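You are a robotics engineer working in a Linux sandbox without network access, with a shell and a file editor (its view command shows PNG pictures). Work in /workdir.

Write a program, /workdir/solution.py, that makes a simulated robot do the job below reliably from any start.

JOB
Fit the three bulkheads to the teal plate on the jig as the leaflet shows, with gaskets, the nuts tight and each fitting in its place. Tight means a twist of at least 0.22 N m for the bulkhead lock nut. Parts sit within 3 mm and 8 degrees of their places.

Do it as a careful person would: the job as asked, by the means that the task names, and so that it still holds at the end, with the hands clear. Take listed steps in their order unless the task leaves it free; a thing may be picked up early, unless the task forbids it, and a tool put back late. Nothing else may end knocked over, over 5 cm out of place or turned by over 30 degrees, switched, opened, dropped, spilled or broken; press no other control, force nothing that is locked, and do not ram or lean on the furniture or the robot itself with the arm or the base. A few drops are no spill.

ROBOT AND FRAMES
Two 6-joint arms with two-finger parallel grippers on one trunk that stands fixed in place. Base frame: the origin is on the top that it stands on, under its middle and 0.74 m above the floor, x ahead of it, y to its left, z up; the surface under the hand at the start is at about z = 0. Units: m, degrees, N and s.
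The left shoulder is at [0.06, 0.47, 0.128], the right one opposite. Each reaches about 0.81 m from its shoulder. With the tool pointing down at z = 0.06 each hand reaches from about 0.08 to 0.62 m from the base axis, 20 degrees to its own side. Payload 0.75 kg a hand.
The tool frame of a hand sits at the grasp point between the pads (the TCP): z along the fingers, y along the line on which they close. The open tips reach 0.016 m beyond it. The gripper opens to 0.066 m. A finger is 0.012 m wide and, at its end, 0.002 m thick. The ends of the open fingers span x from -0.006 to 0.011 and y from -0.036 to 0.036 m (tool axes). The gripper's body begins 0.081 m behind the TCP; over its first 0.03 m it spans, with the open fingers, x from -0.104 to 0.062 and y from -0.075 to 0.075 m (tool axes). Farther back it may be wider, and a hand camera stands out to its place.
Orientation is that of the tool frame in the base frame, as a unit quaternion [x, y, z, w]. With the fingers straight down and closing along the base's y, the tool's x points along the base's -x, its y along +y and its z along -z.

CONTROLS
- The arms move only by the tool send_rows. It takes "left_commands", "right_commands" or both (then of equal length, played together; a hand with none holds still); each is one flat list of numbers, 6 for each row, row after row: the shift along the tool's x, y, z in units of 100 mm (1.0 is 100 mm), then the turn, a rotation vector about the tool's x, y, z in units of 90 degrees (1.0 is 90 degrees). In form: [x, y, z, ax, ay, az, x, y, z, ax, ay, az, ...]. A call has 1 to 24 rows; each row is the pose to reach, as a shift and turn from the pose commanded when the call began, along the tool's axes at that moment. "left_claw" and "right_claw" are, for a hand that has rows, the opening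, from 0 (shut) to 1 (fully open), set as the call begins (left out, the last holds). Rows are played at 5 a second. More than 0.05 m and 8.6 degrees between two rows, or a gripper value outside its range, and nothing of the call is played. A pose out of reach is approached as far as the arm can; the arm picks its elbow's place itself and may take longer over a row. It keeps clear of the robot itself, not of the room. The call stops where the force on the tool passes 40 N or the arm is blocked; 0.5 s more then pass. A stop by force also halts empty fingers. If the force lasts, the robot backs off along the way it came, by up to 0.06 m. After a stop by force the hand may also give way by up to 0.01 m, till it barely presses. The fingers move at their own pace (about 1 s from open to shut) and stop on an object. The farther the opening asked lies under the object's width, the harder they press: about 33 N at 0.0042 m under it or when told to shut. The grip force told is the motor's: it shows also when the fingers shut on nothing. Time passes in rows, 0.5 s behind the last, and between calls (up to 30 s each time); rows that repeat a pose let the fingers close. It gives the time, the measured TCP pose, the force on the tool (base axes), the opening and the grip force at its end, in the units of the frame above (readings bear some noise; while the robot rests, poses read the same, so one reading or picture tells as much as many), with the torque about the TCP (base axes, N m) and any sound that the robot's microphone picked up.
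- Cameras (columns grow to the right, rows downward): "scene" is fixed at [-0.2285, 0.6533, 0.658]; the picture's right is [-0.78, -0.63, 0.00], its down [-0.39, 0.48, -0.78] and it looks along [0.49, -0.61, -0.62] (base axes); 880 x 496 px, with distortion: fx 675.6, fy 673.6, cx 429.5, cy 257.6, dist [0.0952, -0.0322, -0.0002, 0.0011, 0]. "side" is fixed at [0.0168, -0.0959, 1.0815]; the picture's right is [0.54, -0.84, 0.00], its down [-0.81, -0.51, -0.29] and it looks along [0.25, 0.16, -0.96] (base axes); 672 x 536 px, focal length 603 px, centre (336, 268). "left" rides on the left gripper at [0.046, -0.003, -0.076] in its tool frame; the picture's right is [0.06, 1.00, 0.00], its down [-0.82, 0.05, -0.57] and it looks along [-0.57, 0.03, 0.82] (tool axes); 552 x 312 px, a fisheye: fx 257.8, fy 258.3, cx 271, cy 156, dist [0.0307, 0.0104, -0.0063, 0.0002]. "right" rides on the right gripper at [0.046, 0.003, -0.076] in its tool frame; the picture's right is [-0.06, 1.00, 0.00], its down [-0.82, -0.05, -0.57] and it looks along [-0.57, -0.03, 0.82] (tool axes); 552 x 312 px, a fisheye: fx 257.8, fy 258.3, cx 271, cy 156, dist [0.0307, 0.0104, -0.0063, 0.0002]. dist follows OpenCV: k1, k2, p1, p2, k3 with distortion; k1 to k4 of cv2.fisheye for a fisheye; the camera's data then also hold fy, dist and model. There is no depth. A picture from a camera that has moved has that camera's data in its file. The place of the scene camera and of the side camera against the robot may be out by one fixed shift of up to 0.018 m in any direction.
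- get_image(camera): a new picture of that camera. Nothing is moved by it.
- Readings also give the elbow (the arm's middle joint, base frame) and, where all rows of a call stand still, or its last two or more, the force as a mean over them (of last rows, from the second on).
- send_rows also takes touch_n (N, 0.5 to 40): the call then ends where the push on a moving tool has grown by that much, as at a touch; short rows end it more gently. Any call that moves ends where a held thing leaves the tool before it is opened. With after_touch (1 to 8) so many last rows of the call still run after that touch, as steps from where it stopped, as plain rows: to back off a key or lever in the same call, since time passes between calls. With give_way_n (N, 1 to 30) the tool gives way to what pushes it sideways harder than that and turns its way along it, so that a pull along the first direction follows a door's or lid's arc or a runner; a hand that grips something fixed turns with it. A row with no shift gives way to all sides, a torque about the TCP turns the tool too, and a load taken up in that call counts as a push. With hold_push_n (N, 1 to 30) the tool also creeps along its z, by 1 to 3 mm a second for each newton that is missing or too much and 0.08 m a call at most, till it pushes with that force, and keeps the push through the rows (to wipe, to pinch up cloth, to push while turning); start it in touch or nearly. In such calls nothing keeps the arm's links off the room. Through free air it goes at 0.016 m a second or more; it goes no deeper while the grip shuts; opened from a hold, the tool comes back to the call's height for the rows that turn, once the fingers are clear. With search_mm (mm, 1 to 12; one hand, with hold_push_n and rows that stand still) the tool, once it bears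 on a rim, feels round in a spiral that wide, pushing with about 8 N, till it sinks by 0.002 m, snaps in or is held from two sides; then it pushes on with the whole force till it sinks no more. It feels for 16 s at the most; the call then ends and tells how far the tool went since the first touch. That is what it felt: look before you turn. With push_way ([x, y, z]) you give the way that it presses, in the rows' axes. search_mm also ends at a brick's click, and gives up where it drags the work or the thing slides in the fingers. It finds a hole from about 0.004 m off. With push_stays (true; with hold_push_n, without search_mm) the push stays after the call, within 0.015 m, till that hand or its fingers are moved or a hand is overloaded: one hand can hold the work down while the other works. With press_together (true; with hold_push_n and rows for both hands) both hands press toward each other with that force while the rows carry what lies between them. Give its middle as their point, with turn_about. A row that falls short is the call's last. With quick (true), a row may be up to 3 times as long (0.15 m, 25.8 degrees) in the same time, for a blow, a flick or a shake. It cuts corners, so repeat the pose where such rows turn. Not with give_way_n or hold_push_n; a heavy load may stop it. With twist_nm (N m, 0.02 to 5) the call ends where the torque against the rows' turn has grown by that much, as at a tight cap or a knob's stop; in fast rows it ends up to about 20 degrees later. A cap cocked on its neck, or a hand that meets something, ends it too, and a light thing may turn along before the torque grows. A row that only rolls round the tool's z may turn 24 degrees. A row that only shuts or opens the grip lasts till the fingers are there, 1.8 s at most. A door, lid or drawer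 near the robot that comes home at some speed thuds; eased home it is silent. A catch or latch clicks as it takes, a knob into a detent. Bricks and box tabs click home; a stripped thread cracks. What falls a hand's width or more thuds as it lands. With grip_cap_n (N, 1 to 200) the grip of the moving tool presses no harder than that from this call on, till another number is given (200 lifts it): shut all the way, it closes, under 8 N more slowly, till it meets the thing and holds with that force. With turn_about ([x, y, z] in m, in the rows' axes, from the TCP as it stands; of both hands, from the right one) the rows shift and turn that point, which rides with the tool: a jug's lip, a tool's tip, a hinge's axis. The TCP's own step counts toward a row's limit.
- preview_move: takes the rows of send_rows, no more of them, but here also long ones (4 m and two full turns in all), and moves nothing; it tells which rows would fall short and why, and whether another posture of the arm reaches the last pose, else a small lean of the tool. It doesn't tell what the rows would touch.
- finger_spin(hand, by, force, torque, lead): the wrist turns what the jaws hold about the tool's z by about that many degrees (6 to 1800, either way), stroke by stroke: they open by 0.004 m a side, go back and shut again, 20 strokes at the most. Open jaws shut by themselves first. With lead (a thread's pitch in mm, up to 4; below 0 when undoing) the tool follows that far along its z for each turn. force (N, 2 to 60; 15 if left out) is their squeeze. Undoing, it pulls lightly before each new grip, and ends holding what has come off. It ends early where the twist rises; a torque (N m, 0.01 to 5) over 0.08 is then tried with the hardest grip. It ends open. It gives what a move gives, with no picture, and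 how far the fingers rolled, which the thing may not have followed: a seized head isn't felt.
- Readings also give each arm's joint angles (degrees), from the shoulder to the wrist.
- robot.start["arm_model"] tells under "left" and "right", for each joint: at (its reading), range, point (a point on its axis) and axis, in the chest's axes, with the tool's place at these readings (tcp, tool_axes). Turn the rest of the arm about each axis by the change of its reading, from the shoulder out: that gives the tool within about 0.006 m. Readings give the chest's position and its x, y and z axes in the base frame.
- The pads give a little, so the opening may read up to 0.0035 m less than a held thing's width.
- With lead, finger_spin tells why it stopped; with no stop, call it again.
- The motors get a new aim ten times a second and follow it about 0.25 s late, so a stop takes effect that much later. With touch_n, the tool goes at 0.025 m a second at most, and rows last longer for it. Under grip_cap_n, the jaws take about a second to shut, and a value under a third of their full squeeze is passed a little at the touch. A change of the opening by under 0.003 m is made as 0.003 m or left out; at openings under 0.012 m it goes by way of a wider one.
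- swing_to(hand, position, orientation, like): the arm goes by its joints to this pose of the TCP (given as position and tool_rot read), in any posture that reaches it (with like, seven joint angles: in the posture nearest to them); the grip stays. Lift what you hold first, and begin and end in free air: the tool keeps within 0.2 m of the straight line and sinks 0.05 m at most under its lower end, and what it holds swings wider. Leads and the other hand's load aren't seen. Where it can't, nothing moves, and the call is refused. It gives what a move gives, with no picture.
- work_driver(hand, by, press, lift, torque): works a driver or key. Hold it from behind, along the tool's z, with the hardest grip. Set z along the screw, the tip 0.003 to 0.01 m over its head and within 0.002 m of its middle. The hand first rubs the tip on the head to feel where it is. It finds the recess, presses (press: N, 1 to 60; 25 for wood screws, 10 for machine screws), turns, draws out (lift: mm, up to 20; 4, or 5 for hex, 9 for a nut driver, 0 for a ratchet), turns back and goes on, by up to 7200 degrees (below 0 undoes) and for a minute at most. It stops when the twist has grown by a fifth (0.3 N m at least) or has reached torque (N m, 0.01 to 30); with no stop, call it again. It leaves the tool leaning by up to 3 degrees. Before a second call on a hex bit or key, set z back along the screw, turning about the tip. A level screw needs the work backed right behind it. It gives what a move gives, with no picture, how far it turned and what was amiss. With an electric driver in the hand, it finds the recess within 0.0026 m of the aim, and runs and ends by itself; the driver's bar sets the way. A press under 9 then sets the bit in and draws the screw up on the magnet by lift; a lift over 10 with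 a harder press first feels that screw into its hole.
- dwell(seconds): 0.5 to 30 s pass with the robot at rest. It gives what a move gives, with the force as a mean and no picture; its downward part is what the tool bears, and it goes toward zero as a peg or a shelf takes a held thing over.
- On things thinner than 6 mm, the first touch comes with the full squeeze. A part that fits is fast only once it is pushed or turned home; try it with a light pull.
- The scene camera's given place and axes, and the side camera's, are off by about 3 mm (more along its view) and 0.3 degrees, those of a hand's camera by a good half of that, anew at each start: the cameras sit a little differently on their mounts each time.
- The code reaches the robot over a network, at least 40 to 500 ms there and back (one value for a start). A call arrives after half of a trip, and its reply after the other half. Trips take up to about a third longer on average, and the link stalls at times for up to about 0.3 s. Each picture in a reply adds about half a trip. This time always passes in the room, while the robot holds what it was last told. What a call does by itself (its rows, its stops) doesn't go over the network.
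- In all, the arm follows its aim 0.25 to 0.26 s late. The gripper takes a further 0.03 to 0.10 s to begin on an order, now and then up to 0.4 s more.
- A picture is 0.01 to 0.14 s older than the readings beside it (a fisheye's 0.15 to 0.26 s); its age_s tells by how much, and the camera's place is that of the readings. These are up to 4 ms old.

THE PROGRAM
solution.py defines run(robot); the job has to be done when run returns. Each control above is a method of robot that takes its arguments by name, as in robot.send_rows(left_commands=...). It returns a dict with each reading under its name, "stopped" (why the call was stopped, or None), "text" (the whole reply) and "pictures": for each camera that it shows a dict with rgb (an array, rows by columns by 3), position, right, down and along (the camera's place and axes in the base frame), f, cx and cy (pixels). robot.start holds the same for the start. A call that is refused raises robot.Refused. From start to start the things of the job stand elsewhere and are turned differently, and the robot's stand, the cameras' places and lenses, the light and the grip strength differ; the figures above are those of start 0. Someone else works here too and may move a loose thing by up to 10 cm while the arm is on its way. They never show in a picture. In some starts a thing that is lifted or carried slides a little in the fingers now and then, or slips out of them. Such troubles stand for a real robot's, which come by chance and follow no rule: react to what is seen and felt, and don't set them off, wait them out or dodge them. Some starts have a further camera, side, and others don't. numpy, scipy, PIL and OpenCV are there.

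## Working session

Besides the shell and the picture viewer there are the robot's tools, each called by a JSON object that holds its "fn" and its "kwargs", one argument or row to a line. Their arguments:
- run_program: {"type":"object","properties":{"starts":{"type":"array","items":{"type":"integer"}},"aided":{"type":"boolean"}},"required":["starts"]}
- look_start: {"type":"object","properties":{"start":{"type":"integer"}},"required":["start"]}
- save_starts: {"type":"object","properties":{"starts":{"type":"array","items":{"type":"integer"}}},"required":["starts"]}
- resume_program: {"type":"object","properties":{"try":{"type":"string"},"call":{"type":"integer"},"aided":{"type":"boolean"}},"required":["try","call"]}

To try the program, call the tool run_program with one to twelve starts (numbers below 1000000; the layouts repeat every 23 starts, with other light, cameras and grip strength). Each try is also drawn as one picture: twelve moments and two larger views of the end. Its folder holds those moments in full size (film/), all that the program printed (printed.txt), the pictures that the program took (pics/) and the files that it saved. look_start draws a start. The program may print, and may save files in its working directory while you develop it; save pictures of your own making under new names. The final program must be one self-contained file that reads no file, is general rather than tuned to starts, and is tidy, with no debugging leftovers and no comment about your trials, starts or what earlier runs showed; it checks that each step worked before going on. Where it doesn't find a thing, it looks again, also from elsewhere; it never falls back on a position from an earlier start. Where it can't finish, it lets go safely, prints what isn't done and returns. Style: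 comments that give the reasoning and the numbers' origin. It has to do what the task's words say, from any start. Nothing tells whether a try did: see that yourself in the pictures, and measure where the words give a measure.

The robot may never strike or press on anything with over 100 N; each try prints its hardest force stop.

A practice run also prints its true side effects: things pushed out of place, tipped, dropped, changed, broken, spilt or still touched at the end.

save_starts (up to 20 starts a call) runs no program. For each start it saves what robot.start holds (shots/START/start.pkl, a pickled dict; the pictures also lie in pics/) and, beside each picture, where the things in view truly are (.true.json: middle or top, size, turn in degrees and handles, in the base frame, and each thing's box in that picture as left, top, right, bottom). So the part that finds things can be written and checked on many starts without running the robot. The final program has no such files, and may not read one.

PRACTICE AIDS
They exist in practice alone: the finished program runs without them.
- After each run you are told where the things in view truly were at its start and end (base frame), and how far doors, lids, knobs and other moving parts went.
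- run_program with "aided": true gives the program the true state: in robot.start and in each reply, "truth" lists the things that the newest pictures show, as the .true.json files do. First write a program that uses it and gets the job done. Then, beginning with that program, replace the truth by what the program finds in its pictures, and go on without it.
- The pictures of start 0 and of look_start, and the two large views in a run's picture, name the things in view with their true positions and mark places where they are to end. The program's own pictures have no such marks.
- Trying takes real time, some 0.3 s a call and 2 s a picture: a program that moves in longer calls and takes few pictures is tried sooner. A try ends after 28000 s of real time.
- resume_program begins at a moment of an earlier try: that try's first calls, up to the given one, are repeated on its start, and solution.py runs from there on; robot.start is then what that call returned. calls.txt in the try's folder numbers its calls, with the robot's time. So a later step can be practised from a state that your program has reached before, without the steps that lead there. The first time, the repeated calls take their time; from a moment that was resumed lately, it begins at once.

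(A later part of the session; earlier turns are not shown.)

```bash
        """The seat in the base frame, centred on the stubs as they stand within their play."""
        goal, stubs = self.scene.jig.T @ seat, [part.T[:2, 3] for part in self.scene.built if part.kind == "bulkhead"]
        if kind == "plate":
            goal[:2, 3] = np.mean(stubs, 0)
        elif kind != "bulkhead":
            goal[:2, 3] = min(stubs, key=lambda stub: norm(stub - goal[:2, 3]))
        return goal

    def over(self, arm, seat, height):
        """The tool pose that has the held part's underside so high (mm) over the table, in line with its seat.

        After a miss it tries a millimetre to one side, then to another."""
        goal = self.axis(arm.held.kind, seat)
        goal[2, 3] = height * MM
        aside = apply(pose(turn=self.misses * 120 * DEG * Z), X) * (self.misses > 1) * MM
        return pose(aside) @ goal @ inverse(arm.hold)

    def line_up(self, arm, seat):
        """Brings the held part to 4 mm over where it enters, by pictures that show both it and the jig."""
        scene, part = self.scene, arm.held
        high = self.over(arm, seat, ENTRY[part.kind] + 25)
        if part.kind == "plate":  # it would hide the jig, so the first look is from beside it
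            beside = [pose(side * scene.jig.T[:3, 1]) @ high for side in (0.06, -0.06)]
            self.move(arm, max(beside, key=arm.reaches))
            scene.calibrate(scene.photo(arm))
            arm.go(self.over(arm, seat, ENTRY[part.kind] + 25), 0.02)
        elif norm(twist_between(arm.tool(), high)[:2]) < 0.01:
            arm.go(high, 0.01)
        else:
            self.move(arm, high)
        for look in range(5):
            view = scene.photo(arm)
            was = arm.tool()
            scene.calibrate(view)
            note("calibrated", (arm.tool() - was)[:3, 3] * 1e3)
            if look == 0:  # lower down, the edges of the seat get mixed up with the part's own
                scene.in_hand(view)
            T = self.over(arm, seat, ENTRY[part.kind] + 4)
            off = twist_between(arm.tool() @ arm.hold, T @ arm.hold)
            note("line up", view.score, part.score, off / np.repeat([MM, DEG], 3))
            if look and norm(off[:2]) < 0.6 * MM and abs(off[5]) < 0.6 * DEG:
                return
            if look == 0:
                arm.go(T, 0.01)
            arm.settle(T, arm.hold[:3, 3], 0.45 * MM)

    def insert(self, arm, seat):
        """Lowers the held part into its seat and tells by the depth whether it went in."""
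        kind = arm.held.kind
        if kind == "gasket":  # as low as the inner finger can go, which is to the top of the stub
            T = self.over(arm, seat, ENTRY[kind])
            T = raised(T, 50.5 * MM - apply(T, TIPS)[2])
            arm.go(T, 0.004)
            arm.settle(T, arm.hold[:3, 3], 0.5 * MM, 0.6 * MM)
            return True
        T = self.over(arm, seat, SEATED[kind])
        # Lightly at first, since a part that has missed would only be pushed askew in the fingers.
        left = arm.press(T, 0 if kind == "nut" else 5 + 5 * self.misses)
        note("inserted", left * 1e3)
        if left > dict(bulkhead=2.5, plate=3).get(kind, 10.5) * MM:
            return False
        if kind in FITTINGS:  # a firm push takes it home
            note("firmly", arm.press(raised(T, -3 * MM), 20) * 1e3 - 3)
        return True

    def push_gasket(self, arm, part, centre_it):
        """The gasket clings to the stub; a fingertip on either side slides it down."""
        def tips_at(height, turn=0):
            T = pointing_down(np.r_[part.T[:2, 3], height * MM], facing + turn, lean)
            return T @ pose(-TIPS - 2 * MM * X)  # the lowest bit of the slanted fingertips

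        facing, lean = heading(arm.tool()), np.arccos(min(-arm.tool()[2, 2], 1))
        arm.go(raised(arm.tool(), max(58 * MM - apply(arm.tool(), TIPS)[2], 0)), 0.01)
        for turn in (np.sign(arm.q[5]) * arm.side * 80 * DEG, 0) if centre_it else ():
            if arm.reaches(tips_at(60, turn)):
                arm.go(tips_at(60, turn), 0.01, gap=62 * MM)
                arm.go(tips_at(45, turn), 0.005)
                arm.settle(tips_at(45, turn), TIPS)
                arm.set_gap(42 * MM, 4)
                arm.go(tips_at(60, turn), 0.005, gap=62 * MM)
        arm.go(tips_at(58), 0.01, gap=35 * MM)
        arm.settle(tips_at(58), TIPS, 0.8 * MM)
        left = arm.press(tips_at(30.8), 25)
        note("pushed", left * 1e3)
        arm.go(tips_at(65), 0.01)

    def screw(self, arm, part):
        """Runs the nut down from where it rests on the thread, stroke by stroke, and tightens it."""
        turned, free, start_rise = 0, True, np.clip(part.T[2, 3] - SEATED["nut"] * MM, 0, NUT_RISE)
        for _ in range(14):
            arm.roll(max(arm.side * arm.q[5] - STROKE / 2, -STROKE), 22 * DEG, 50 * MM)
            rise = max(start_rise - turned / (2 * np.pi) * THREAD, 0)
            height = (SEATED["nut"] + HANDLING["nut"].tips) * MM + TIPS[2] + rise
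            arm.settle(pointing_down(np.r_[part.T[:2, 3], height], heading(arm.tool())), 0 * Z, 1 * MM, 1 * MM)
            if not free and self.tighten(arm):
                arm.set_gap(52 * MM, 3)
                return arm.go(raised(arm.tool(), 0.025), 0.01)
            # A light grip slips at about 0.25 N m, so meeting the plate at speed does no harm.
            start = arm.q[5]
            free = arm.roll(STROKE, (20 if rise > 1.3 * THREAD else 10) * DEG, 0, grip_cap_n=10, twist_nm=0.13)
            free, turned = free and arm.twist() < 0.16, turned + abs(arm.q[5] - start)
            note("stroke", turned / DEG, arm.twist(), arm.gap * 1e3, (arm.tool() - part.T)[:2, 3] * 1e3)
        self.let_go(arm, part)
        raise Lost(part)

    @staticmethod
    def tighten(arm):
        """With the hardest grip, in steps that let the twist be read. Tells whether it is tight."""
        arm.roll(0, 1, 0, grip_cap_n=200)
        for _ in range(14):
            arm.roll((2 if arm.twist() < 0.2 else 1) * DEG, 1 * DEG)
            note("tighten", arm.twist(), arm.gap * 1e3)
            if arm.twist() > TIGHT:
                return True
        return False

    def inspect(self, arm, part, seat):
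        """Books the part as built if a picture shows it in its seat, else as loose where it is."""
        scene, first = self.scene, None
        part.T = scene.jig.T @ seat
        if part.kind == "bulkhead":  # no light gets into the gap round it
            scene.jig.solids = scene.jig.solids + [Solid("black", 18, 18.1, hexagon(46, seat[0, 3] / MM))]
        for _ in range(2):
            scene.loose.append(part)  # so that the hand keeps clear of it
            try:
                view = self.look_aslant(arm, part, first)
            finally:
                scene.loose.remove(part)
            found, first = scene.at_seat(view, part.kind, seat), arm.tool()
            off = twist_between(scene.jig.T @ seat, found.T)
            note("placed", part.kind, found.score, off / np.repeat([MM, DEG], 3))
            if found.score > 0.3 and norm(off[:3]) < 3 * MM and norm(off[3:]) < 5 * DEG:
                part.seat, part.T = seat, scene.jig.T @ seat
                scene.built.append(part)
                return True
        if part.kind == "bulkhead":
            scene.jig.solids = scene.jig.solids[:-1]
        if found.score < 0.4:
            raise Lost(part)
        scene.loose.append(found)
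        return False

    def finish(self, arm, part, seat):
        """Takes up a gasket or nut that is on its stub but not down."""
        T = self.axis(part.kind, seat)
        T[2, 3] = part.T[2, 3]
        self.move(arm, pointing_down(T[:3, 3] + 0.06 * Z, -arm.side * 80 * DEG, 0 if part.kind == "nut" else self.lean_for(arm, T)), gap=OPEN)
        self.scene.calibrate(self.scene.photo(arm))
        self.scene.loose.remove(part)
        part.T = raised(self.axis(part.kind, seat), T[2, 3] - SEATED[part.kind] * MM)
        if part.kind == "nut":
            self.screw(arm, part)
        else:
            self.push_gasket(arm, part, T[2, 3] > 44 * MM)
        return self.inspect(arm, part, seat)

    @staticmethod
    def lean_for(arm, T):
        return 0

    def advance(self, kind, seat):
        """One attempt from whatever state things are in. Tells whether the part is now fitted."""
        scene, planner = self.scene, self.planner
        arm = next((arm for arm in self.arms if arm.held), None)
        if arm is None:
            if not any(part.kind == kind for part in scene.loose):
                self.look_for([kind])
            # Any surplus ones are mistakes, most likely the worst seen. Left parts serve left stations.
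            needed = COUNT[kind] - sum(part.kind == kind for part in scene.built)
            parts = sorted((part for part in scene.loose if part.kind == kind), key=Part.worth, reverse=True)[:needed]
            goal = scene.jig.T @ seat
            for part in parts if kind in ("gasket", "nut") else ():
                if norm((part.T - goal)[:2, 3]) < (8 if kind == "gasket" else 3) * MM and upright(part):
                    return self.finish(min(self.arms, key=lambda arm: norm(arm.shoulder - goal[:3, 3])), part, seat)
            for part in sorted(parts, key=lambda part: (not part.perched, -part.T[1, 3])):
                plan = planner.for_loose(part, goal)
                if plan:
                    break
            else:
                scene.loose = [part for part in scene.loose if part not in parts]
                raise Trouble(f"found no {kind} that can be taken")
            arm = plan.arm
            note("take", kind, arm.name, plan.seats, plan.rating, part.T[:3, 3], heading_of(part.T @ plan.grip), plan.goal[:3, 3], heading_of(plan.goal @ plan.grip))
            self.pick(arm, part, plan.grip)
        part, plan = arm.held, planner.for_held(arm, scene.jig.T @ seat, self.misses < 4)
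        if not plan:
            raise Trouble(f"found no place for the {kind}")
        if not plan.seats:
            self.set_down(arm, plan.goal)
            return False
        seat = inverse(scene.jig.T) @ plan.goal
        self.line_up(arm, seat)
        if not self.insert(arm, seat):
            self.misses += 1
            return False
        part.T = self.axis(kind, seat)
        if kind == "nut":
            arm.held, part.T = None, raised(part.T, NUT_RISE)
            self.screw(arm, part)
        elif kind == "gasket":
            arm.held = None
            arm.set_gap(opening(kind), 3)
            self.push_gasket(arm, part, False)
        else:
            self.let_go(arm, part)
        return self.inspect(arm, part, seat)

    def fit_part(self, kind, station):
        seat = pose([STATIONS[station] * MM, 0, SEATED[kind] * MM], -90 * DEG * Z * (kind == "valve"))  # handle to the robot
        lost = None
        for _ in range(16):
            try:
                if lost:
                    lost, near = None, lost.centre()
                    self.look_for([kind], near)
                if self.advance(kind, seat):
                    return
            except Lost as trouble:
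                lost = trouble.part
                note("LOST", lost.kind, lost.centre())
            except (Trouble, self.robot.Refused) as trouble:
                note("TROUBLE", str(trouble))
        raise Trouble(f"the {kind} could not be fitted")

    def clear_off(self):
        """Puts down what is still held and takes both hands away."""
        for arm in sorted(self.arms, key=lambda arm: arm in self.parked):
            for _ in range(3):
                try:
                    plan = arm.held and self.planner.for_held(arm, None, False)
                    if plan:
                        self.set_down(arm, plan.goal)
                    self.park(arm)
                    break
                except (Trouble, self.robot.Refused) as trouble:
                    print("While clearing off:", trouble)


def run(robot):
    job = Job(robot)
    try:
        job.look_for(COUNT)
        if not job.scene.jig:
            raise Trouble("the jig is not to be seen")
        for kind, station in STEPS[len(job.scene.built):]:
            job.fit_part(kind, station)
    except (Trouble, robot.Refused) as trouble:
        print(f"Stopped: {trouble}. Not done:", ", ".join(f"{kind} at station {station + 1}" for kind, station in STEPS[len(job.scene.built):]))
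    job.clear_off()
E
cat > src/x13.py <<'E'
def body(job):
    try:
        if not job.scene.jig: job.look_for(COUNT)
        for kind,k in STEPS[len(job.scene.built):]:
            job.fit_part(kind,k);note('TRUE',tr(DEV['views'][-1],kind))
        print('ALL DONE')
    except Trouble as t: print('FAILED',t);note('FAILED',str(t))
    job.clear_off()
def run(robot): dev_run(robot,body)
E
cat > t15.py <<'E'
# the planner alone, on the true layouts
from dev import *
exec(source())
def note(*a): pass
def heading_of(T): return f"h{np.arctan2(T[0,1]*-1,T[1,1])/DEG:.0f}/l{np.arccos(np.clip(-T[2,2],-1,1))/DEG:.0f}"
def build(st):
    s=pickle.load(open(f'shots/{st}/start.pkl','rb'));job=Job(types.SimpleNamespace(start=s));S=job.scene;S.votes[0]=1;S.votes[2]=1
    TT=truth(st)
    for k,c,t in TT:
        yaw=t['yaw']*DEG
        if k in COUNT:
            p=Part(k,pose([c[0],c[1],t['foot_top_z'][0]],(yaw-(90*DEG if k=='valve' else 0))*Z))
            if t['tilt']>20: p.T=pose(turn=yaw*Z)@pose(turn=TOPPLED[k][0][0]*DEG*Y)@pose(turn=TOPPLED[k][0][1]*DEG*Z);p.T=pose(c-p.centre())@p.T;p.T=raised(p.T,-p.points()[:,2].min())
            elif k=='valve': p.T=p.T@pose(-8*MM*X)
            p.score=.9;p.distance=.2;S.loose.append(p)
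        elif k=='leaflet':
            up,ac=np.meshgrid(np.linspace(.035,.965,14),np.linspace(-.21,.21,28));S.leaflet=apply(pose(c*[1,1,0],(yaw+90*DEG)*Z),np.stack([.16*up-.0965,ac,.265*up],-1).reshape(-1,3))
        else:
            l=abs(apply(inverse(pose(c,yaw*Z)),TOP));m=(l[:,0]<t['size'][0]/2)&(l[:,1]<t['size'][1]/2);S.votes[1,m]=1;S.votes[2,m]=0
            if k=='gboard': job.planner.ridge=yaw
    return job,TT
if __name__=='__main__':
  print(open('shots/1/pics/000_side.true.json').read()[:100]) if 0 else None
  JIG=pickle.load(open('jigs.pkl','rb'))
  for st in [int(a) for a in sys.argv[1:]] or range(23):
    job,TT=build(st);S=job.scene;P=job.planner;S.jig=Part('jig',pose([*JIG[st][:2],0],JIG[st][2]*Z));out=[];t0=time.time()
    for kind,k in STEPS:
        seat=pose([STATIONS[k]*MM,0,SEATED[kind]*MM],-90*DEG*Z*(kind=='valve'));parts=sorted([p for p in S.loose if p.kind==kind],key=lambda p:-p.T[1,3])
        if not parts: out.append(kind[:3]+'?');continue
        p=parts[0];w=kind[:3]
        for _ in range(4):
            plan=P.for_loose(p,S.jig.T@seat)
            if not plan: w+=' NONE';break
            lean=heading_of(plan.goal@plan.grip).split('l')[1];w+=plan.arm.name[0].upper()+(lean if lean!='0' else '');p.T=plan.goal
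            if plan.seats: break
            w+=f'({p.T[0,3]*100:.0f},{p.T[1,3]*100:.0f})'
        else: w+=' LOOP'
        S.loose.remove(p);p.T=S.jig.T@seat;S.built.append(p);out.append(w)
    print(st,f'{JIG[st][0]:.2f},{JIG[st][1]:.2f}',' '.join(out),round(time.time()-t0))
E
python - <<'E'
import json,pickle,glob
j=json.load(open('/workdir/shots/1/pics/000_side.true.json'));print(j.keys(),j['things'][0]);print({t['name'] for s in range(23) for f in glob.glob(f'/workdir/shots/{s}/pics/*.true.json') for t in json.load(open(f))['things']})
E
ls *.pkl; grep -n -i jig an*.py t[1-9].py geo.py | head -8 | cut -c1-160
```

```text
dict_keys(['time_s', 'things']) {'name': 'bulkhead plate', 'centre': [0.193, 0.333, 0.024], 'size': [0.25, 0.058, 0.008], 'yaw': -95.0, 'tilt': 0, 'foot_top_z': [0.02, 0.028], 'box': [41, 291, 191, 345]}
{'gasket board', 'bulkhead gasket', 'bulkhead leaflet', 'drain valve', 'small bulkhead', 'return barb', 'bulkhead lock nut', 'fitting board', 'overflow pipe', 'bulkhead plate', 'plate rest'}
prof.pkl
t5.py:20:        if not S.jig: S.place(v);S.find_jig(v)
t5.py:22:        S.jig.score=0;S.place(v);ok=S.calibrate(v);out.append(f'{S.jig.score:.2f}')
t5.py:26:    print(st,' '.join(out),S.jig.T[:2,3]*1e3,[a.mount is not a.given_mount for a in arms],'leaf',round(sc,2),(S.leaflet.mean(0)-t[0]+.0165*X)*1e3 if t 
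t5.py:29:    mont([draw(v,[S.jig]+S.loose) for v in V],f'v/s{st}.png',4,.85)
geo.py:5:    if kind=='jig': return [S('wood',0,D['jh'],box(D['jl'],D['jw']),step=.006)]+[S('orange',D['jh'],D['hh'],ngon(6,D['ho'],x*D['pitch']),ngon(6,D['hi']
```

```bash
cd /workdir && ls && wc -l src/* && cat mk.py && cat src/a_arm.py
```

```text
an1.py
an2.py
an3.py
ba.py
cam.py
dev.py
ed.py
eng.py
explore2.py
fing.py
geo.py
kin.py
lay.py
mk.py
mk.sh
mont.py
n.py
o1.txt
o2.txt
ov.py
pics
plot.py
prof.pkl
prof.py
replay.py
runs
shots
show.py
solution.py
src
src_bak1
start0
t1.py
t10.py
t11.py
t12.py
t13.py
t14.py
t15.py
t2.py
t3.py
t4.py
t5.py
t6.py
t7.py
t8.py
t9.py
v
   356 src/a_arm.py
   170 src/b_shapes.py
   218 src/c_view.py
   372 src/d_scene.py
   175 src/e_plan.py
   430 src/f_job.py
    31 src/x1.py
    10 src/x10.py
    18 src/x11.py
    25 src/x12.py
     9 src/x13.py
     8 src/x14.py
    22 src/x2.py
    29 src/x3.py
    25 src/x4.py
     5 src/x5.py
    11 src/x6.py
    17 src/x7.py
    20 src/x8.py
    11 src/x9.py
    78 src/x_dev.py
  2040 total
# mk.py xN [RUN CALL] : builds solution.py, with the state saved at that call of that run
import sys,glob,pickle,gzip,base64
code=''.join(open(f).read() for f in sorted(glob.glob('src/[a-h]_*.py')))+open('src/x_dev.py').read()+open(f'src/{sys.argv[1]}.py').read()
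if sys.argv[2:]:
    run=glob.glob(f'runs/{sys.argv[2]}*')[0];st=pickle.load(open(f'{run}/ck{sys.argv[3]}.pkl','rb'))
    st['readings']={k:v for k,v in pickle.load(open(run+'/log.pkl','rb'))[0].items() if k.startswith(('left_','right_'))}
    code+=f"\nCHECKPOINT=({sys.argv[3]},{base64.b64encode(gzip.compress(pickle.dumps(st)))!r})\n";print(run,st['label'])
open('solution.py','w').write(code);compile(code,'s','exec')
from collections import namedtuple

import cv2
import numpy as np
from scipy.linalg import block_diag
from scipy.spatial import cKDTree
from scipy.spatial.transform import Rotation

MM, DEG = 1e-3, np.pi / 180
X, Y, Z = np.eye(3)


class Trouble(Exception):
    """A step did not work out."""


class Lost(Trouble):
    """A part is no longer where it was, on the table or in the fingers."""

    def __init__(self, part):
        super().__init__(f"lost sight or hold of a {part.kind}")
        self.part = part


# ---------------------------------------------------------------- poses (4 x 4 matrices)

def pose(at=(0, 0, 0), turn=(0, 0, 0)):
    T = np.eye(4)
    T[:3, :3] = cv2.Rodrigues(np.asarray(turn, float))[0]
    T[:3, 3] = at
    return T


def inverse(T):
    return np.linalg.inv(T)


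def apply(T, points):
    return np.asarray(points) @ T[:3, :3].T + T[:3, 3]


def nudge(T, twist):
    """T shifted by twist[:3] and turned about its own origin by twist[3:], in the outer axes."""
    moved = pose(turn=twist[3:]) @ T
    moved[:3, 3] = T[:3, 3] + twist[:3]
    return moved


def twist_between(A, B):
    return np.r_[B[:3, 3] - A[:3, 3], Rotation.from_matrix(B[:3, :3] @ A[:3, :3].T).as_rotvec()]


def lever(offset):
    """Turns the twist of a body into its twist about a point that lies so far from its origin."""
    L = np.eye(6)
    L[:3, 3:] = np.cross(np.eye(3), offset).T
    return L


def raised(T, height):
    return pose(height * Z) @ T


def pointing_down(at, heading=0.0, lean=0.0):
    """Tool pose whose camera looks toward the heading; a lean tips the fingers that way too."""
    return pose(at, heading * Z) @ pose(turn=(np.pi - lean) * Y)


def norm(v):
    return np.linalg.norm(v, axis=-1)


def unit(v):
    return v / np.maximum(norm(v), 1e-12)[..., None]


# ---------------------------------------------------------------- the arms

# Links and joint ranges as in robot.start["arm_model"], the ranges less a few degrees.
UPPER, FOREARM, HAND = np.array([0.05955, 0, 0.3]), 0.3, 0.1997
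FLANGE = pose(turn=90 * DEG * Y)
LOWEST, HIGHEST = np.array([[-167, -97, 5, -101, 10, -167], [167, 68, 174, 101, 122, 167]]) * DEG
STRETCH = 0.6  # shoulder to wrist at most; the arm is straight, and singular, at 0.606
OPEN = 66 * MM
STIFFNESS = np.array([240, 240, 240, 30, 30, 30])  # N m a radian, from pushes on the jig
# What the true tool may differ by from the readings (one sigma): joint zeros, sag of the three
# pitch joints, the stand of the arm, the seat of the hand, and a rest that is new in each posture.
ARM_DOUBT = np.r_[np.array([0.7, 0.7, 0.7, 1.5, 1.5, 2.0]) * DEG, [0.4 * DEG] * 3,
                  [1.5 * MM] * 3, [0.15 * DEG] * 3, [1.0 * MM] * 3, [0.2 * DEG] * 3,
                  [0.4 * MM] * 3, [0.08 * DEG] * 3]
POSTURE_REST = slice(21, 27)


class Arm:
    """Kinematics of one arm with their calibration, and moves that allow for joint friction."""

    def __init__(self, robot, name):
        self.robot, self.name = robot, name
        self.side = 1 if name == "left" else -1
        self.shoulder = np.array([0.06, 0.47 * self.side, 0.128])
        self.errors = np.zeros(len(ARM_DOUBT))
        self.extra_lag = np.zeros((2, 6))  # learnt on the spot, for falling and rising angles
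        self.held, self.hold, self.grip_gap = None, None, 0  # the part in the fingers, its pose in the tool frame, the gap
        self.read(robot.start)
        self.aim, self.aim_known = self.q.copy(), False

    def chain(self, q):
        """Pose of the TCP as the robot reckons it at the joint angles q, and its Jacobian."""
        s = self.side
        links = ((-s * Z, q[0], 0 * X), (Y, q[1], UPPER), (Y, q[2] - 90 * DEG, FOREARM * X),
                 (-s * X, q[3], 0 * X), (Y, q[4], HAND * X), (-s * X, q[5], 0 * X))
        T, axes, pivots = pose(self.shoulder), [], []
        for axis, angle, link in links:
            axes.append(T[:3, :3] @ axis)
            pivots.append(T[:3, 3])
            T = T @ pose(turn=axis * angle)
            T[:3, 3] += T[:3, :3] @ link
        return T @ FLANGE, np.c_[np.cross(axes, T[:3, 3] - pivots), axes].T

    def unchain(self, T):
        """The inverse of chain, with the elbow up and the wrist bent down."""
        x, y, h = T[:3, 3] - HAND * T[:3, 2] - self.shoulder
        heading = np.arctan2(y, x)
        upper, fore = self.elbow_angles(np.hypot(x, y), h)
        M = pose(turn=(90 * DEG - upper - fore) * Y) @ pose(turn=-heading * Z) @ T @ FLANGE.T
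        s = -self.side
        return np.array([s * heading, upper, fore, s * np.arctan2(M[1, 0], -M[2, 0]),
                         np.arccos(np.clip(M[0, 0], -1, 1)), s * np.arctan2(M[0, 1], M[0, 2])])

    @staticmethod
    def elbow_angles(out, up):
        """Shoulder and elbow angle that put the wrist so far out and up from the shoulder."""
        d, a, b = np.hypot(out, up), norm(UPPER), FOREARM
        inner = np.arccos(np.clip(np.array([(a * a - b * b + d * d) / a, (b * b - a * a + d * d) / b]) / (2 * d), -1, 1))
        upper = np.arctan2(out, up) - inner[0] - np.arctan2(UPPER[0], UPPER[2])
        return upper, np.arctan2(out, up) + inner[1] - upper

    @staticmethod
    def wrist(q):
        """How far out and up from the shoulder the wrist is."""
        out, _, up = apply(pose(turn=q[1] * Y), UPPER + apply(pose(turn=q[2] * Y), FOREARM * Z))
        return np.array([out, up])

    @staticmethod
    def loads(q):
        """Gravity's moment on shoulder, elbow and wrist pitch, each about 1 when held out level."""
        fore, hand = np.sin(q[1] + q[2]), np.sin(q[1] + q[2] + q[4])
        return np.array([[0, np.sin(q[1] + 0.2) + 0.6 * fore, 0, 0, 0, 0], [0, 0, fore, 0, 0, 0], [0, 0, 0, 0, 2 * hand, 0]]).T

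    def tool(self, q=None):
        """Where the tool truly is when the joints read q."""
        q, e = self.q if q is None else q, self.errors
        stand = pose(self.shoulder + e[9:12], e[12:15]) @ pose(-self.shoulder)
        seat = e[15:21] + e[POSTURE_REST]
        return stand @ self.chain(q + e[:6] + self.loads(q) @ e[6:9])[0] @ pose(seat[:3], seat[3:])

    def sensitivity(self, q):
        """The twist of the true tool for a change of each of the errors."""
        T, J = self.chain(q)
        seat = block_diag(T[:3, :3], T[:3, :3])
        return np.c_[J, J @ self.loads(q), lever(T[:3, 3] - self.shoulder), seat, seat]

    def angles(self, T, rounds=3):
        """The readings at which the tool truly is at T."""
        q = self.unchain(T)
        for _ in range(rounds):
            q = self.unchain(self.chain(q)[0] @ inverse(self.tool(q)) @ T)
        return q

    def reaches(self, T):
        """An empty hand keeps some reach to spare, as a part never sits in it quite as planned."""
        q = self.angles(T, 1)
        spare = 0 if self.held else 1
        return bool(np.all((LOWEST + 3 * DEG * spare < q) & (q < HIGHEST - 3 * DEG * spare))
                    and norm(self.wrist(q)) < STRETCH - 6 * MM * spare and self.wrist(q)[0] > 0.11)

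    def read(self, reply):
        # The angles come in steps of 0.1 degrees; the position is five times finer and refines them.
        q = np.delete(reply[self.name + "_joint angles"], 2) * DEG
        T, J = self.chain(q)
        self.q = q + np.linalg.pinv(J[:3]) @ (reply[self.name + "_position"] - T[:3, 3])
        self.gap, self.reply = reply[self.name + "_finger_gap"], reply

    def dead_band(self, q):
        """Middle and half width of the lead over a joint within which it stands still.

        Measured by coming to one posture from both sides; the shoulder's grows with the reach."""
        out = self.wrist(q)[0]
        return (np.array([0, 0.22 - 3.35 * out, -0.38, 0, 0, 0]) * DEG,
                np.array([0.17, 0.5 + 1.5 * out, 0.42, 0.19, 0.28, 0.2]) * DEG)

    def play(self, aims, gap=None, **options):
        """Sends joint aims as rows."""
        rows, last = [], self.aim
        for aim in aims:  # rows may be 50 mm and 8.6 degrees apart
            step = twist_between(self.chain(last)[0], self.chain(aim)[0])
            pieces = int(max(norm(step[:3]) / 0.045, norm(step[3:]) / (8 * DEG))) + 1
            rows += list(np.linspace(last, aim, pieces + 1)[1:])
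            last = aim
        if gap is not None:
            options[self.name + "_claw"] = float(np.clip(gap / OPEN, 0, 1))
        for batch in np.array_split(rows, -(-len(rows) // 22)):  # 22 rows stay under half a turn
            start = inverse(self.chain(self.aim)[0])
            steps = [twist_between(np.eye(4), start @ self.chain(q)[0]) for q in batch]
            commands = (np.array(steps) / np.repeat([0.1, 90 * DEG], 3)).ravel().tolist()
            reply = self.robot.send_rows(**{self.name + "_commands": commands}, **options)
            self.aim = batch[-1]
            stopped = reply["stopped"] or "out of reach" in reply["text"]
            self.absorb(reply, stopped)
            if self.held and ("left the tool" in reply["text"] or self.gap < self.grip_gap - 4 * MM):
                part, self.held = self.held, None
                part.T = self.tool() @ self.hold
                raise Lost(part)
            if stopped:
                raise Trouble(f"the {self.name} arm was stopped")

    def absorb(self, reply, aim_lost):
        """Takes a reply in. After a stop the robot aims at its readings, and sags into the dead band."""
        self.read(reply)
        if aim_lost:
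            middle, half = self.dead_band(self.q)
            self.aim, self.aim_known = self.q + np.clip(0, middle - half, middle + half), False

    def follow(self, path, push=0 * Z, **options):
        """Moves along joint angles, leading each joint by its friction and by what a push bends it.

        The last row takes the lead back, or the joints would creep on."""
        aims, last, way = [], self.q, np.zeros(6)
        for q in path:
            way = np.where(abs(q - last) > 1e-5, np.sign(q - last), way)
            middle, half = self.dead_band(q)
            middle += push @ self.chain(q)[1][:3] / STIFFNESS
            aims.append(q + middle + way * (half + np.where(way > 0, self.extra_lag[1], self.extra_lag[0])))
            last = q
        self.play(aims + [aims[-1], last + middle], **options)

    @staticmethod
    def ease(length):
        """Fractions of a way that is so many rows long at full speed, with a soft start and end."""
        t = np.linspace(0, 1, int(1.4 * length) + 2)[1:]
        return 0.2 * t + 0.8 * t * t * (3 - 2 * t)

    def go(self, T, speed=0.03, **options):
        """Straight to the true pose T, at so many metres a row."""
        start = self.tool()
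        way = twist_between(start, T)
        fractions = self.ease(max(norm(way[:3]) / speed, norm(way[3:]) / (8 * DEG)))
        self.follow([self.angles(nudge(start, s * way)) for s in fractions], **options)

    def press(self, T, most):
        """Pushes straight down to T, as hard as it takes, up to so many newtons. Returns the height that is left."""
        force, left = 0, (self.tool() - T)[2, 3]
        while left > 0.8 * MM and force <= most:
            step, before = min(left + 0.5 * MM, 5 * MM), left
            self.follow([self.angles(raised(T, left - step))], -force * Z)
            left = (self.tool() - T)[2, 3]
            note("press", force, twist_between(T, self.tool()) / np.repeat([MM, DEG], 3), self.reply[self.name + "_contact_force"])
            force += 5 if before - left < step / 2 else 0
        self.follow([self.q])
        return left

    def roll(self, angle, pace, gap=None, **options):
        """Turns the last joint alone, clockwise from above, by so much a row. A new gap is waited for.

        Tells whether it got through without a stop."""
        turns = np.r_[np.zeros(0 if gap is None else 3), np.linspace(0, angle, int(abs(angle) / pace) + 2)[1:], angle, angle]
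        options[self.name + "_commands"] = np.outer(turns / (90 * DEG), np.eye(6)[5]).ravel().tolist()
        if gap is not None:
            options[self.name + "_claw"] = gap / OPEN
        reply = self.robot.send_rows(**options)
        self.aim = self.aim - self.side * angle * np.eye(6)[5]
        self.absorb(reply, reply["stopped"])
        return not reply["stopped"]

    def twist(self):
        return self.reply[self.name + "_torque"][2]

    def anchor(self):
        """Makes the aim known again: rows are relative to it, but swing_to is absolute."""
        aim = self.q + self.dead_band(self.q)[0]
        T = self.chain(aim)[0]
        self.read(self.robot.swing_to(hand=self.name, position=T[:3, 3].tolist(),
                                      orientation=Rotation.from_matrix(T[:3, :3]).as_quat().tolist(),
                                      like=np.insert(aim / DEG, 2, 0).tolist()))
        self.aim, self.aim_known = aim, True

    def route(self, T, height, reach):
        """Joint angles to T in three legs: up to the TCP height, in to the reach and round the waist, and down."""
        def polar(q):
            return np.r_[q[0], self.wrist(q), q[3], q[1] + q[2] + q[4], q[5]]

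        def joints(p):
            upper, fore = self.elbow_angles(p[1], p[2])
            return np.array([p[0], upper, fore, p[3], p[4] - upper - fore, p[5]])

        def leg(*corners):
            path = []
            for a, b in zip(corners, corners[1:]):
                rows = max(abs(b - a) / [0.035 / a[1], 0.035, 0.035, 6 * DEG, 6 * DEG, 9 * DEG])
                path += [joints(a + s * (b - a)) for s in self.ease(rows)] if rows > 0.03 else []
            return path

        def lifted(p, z):
            return np.r_[p[:2], max(p[2], min(p[2] + height - z, np.sqrt(max(0.594 ** 2 - p[1] ** 2, 0)))), p[3:]]

        ends = [(polar(self.q), self.tool()[2, 3]), (polar(self.angles(T)), T[2, 3])]
        ups = [p[2] + max(height - z, 0) for p, z in ends]
        out = min(ends[0][0][1], ends[1][0][1], np.sqrt(0.594 ** 2 - max(ups) ** 2), reach)
        first, last = (lifted(p, z) for p, z in ends)
        return (leg(ends[0][0], first),
                leg(first, np.r_[first[0], out, max(ups), first[3:]], np.r_[last[0], out, max(ups), last[3:]], last),
                leg(last, ends[1][0]))

    def travel(self, route, **options):
        up, over, down = route
        self.extra_lag[:] = 0
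        if up:
            self.follow(up, **options)
        if not self.aim_known:
            self.anchor()
        self.follow(over + down or [self.q], **options)

    def set_gap(self, gap, rows=1, **options):
        self.play([self.aim] * rows, gap, **options)

    def correct(self, T, point, height_too):
        """One fine step toward T, exact for a point of the tool.

        The elbow is left alone, as it sticks most: waist and wrist pitch steer sideways, the
        shoulder sets the height and the last joint the heading."""
        now = self.tool()
        way = twist_between(now @ pose(point), T @ pose(point))
        J = lever(now[:3, :3] @ point) @ self.chain(self.q)[1]
        joints, axes = ([0, 4, 5, 1], [0, 1, 5, 2]) if height_too else ([0, 4, 5], [0, 1, 5])
        step = np.zeros(6)
        step[joints] = np.linalg.solve(J[np.ix_(axes, joints)], way[axes])
        step[abs(step) < np.array([0.012, 0, 0, 0, 0.03, 0.2]) * DEG] = 0
        self.step(step)

    def step(self, step):
        goal = self.q + step
        self.follow([self.q + s * step for s in self.ease(abs(step).max() / DEG)])
        for j in np.nonzero(step)[0]:
            lag = self.extra_lag[int(step[j] > 0)]
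            lag[j] = np.clip(lag[j] + 0.6 * np.sign(step[j]) * (goal - self.q)[j], -0.3 * DEG, 0.4 * DEG)

    def settle(self, T, point=0 * Z, within=0.5 * MM, height_within=1.5 * MM):
        """Brings a point of the tool to where it is in the pose T, as near as a dozen steps get it."""
        for _ in range(12):
            way = twist_between(self.tool() @ pose(point), T @ pose(point))
            if norm(way[3:5]) > 1.1 * DEG or norm(way[:2]) > 4 * MM or abs(way[2]) > max(3 * MM, height_within):
                self.step(self.angles(T) - self.q)
            elif norm(way[:2]) > within or abs(way[2]) > height_within or abs(way[5]) > 0.5 * DEG:
                self.correct(T, point, abs(way[2]) > 0.7 * height_within)
            else:
                return
```

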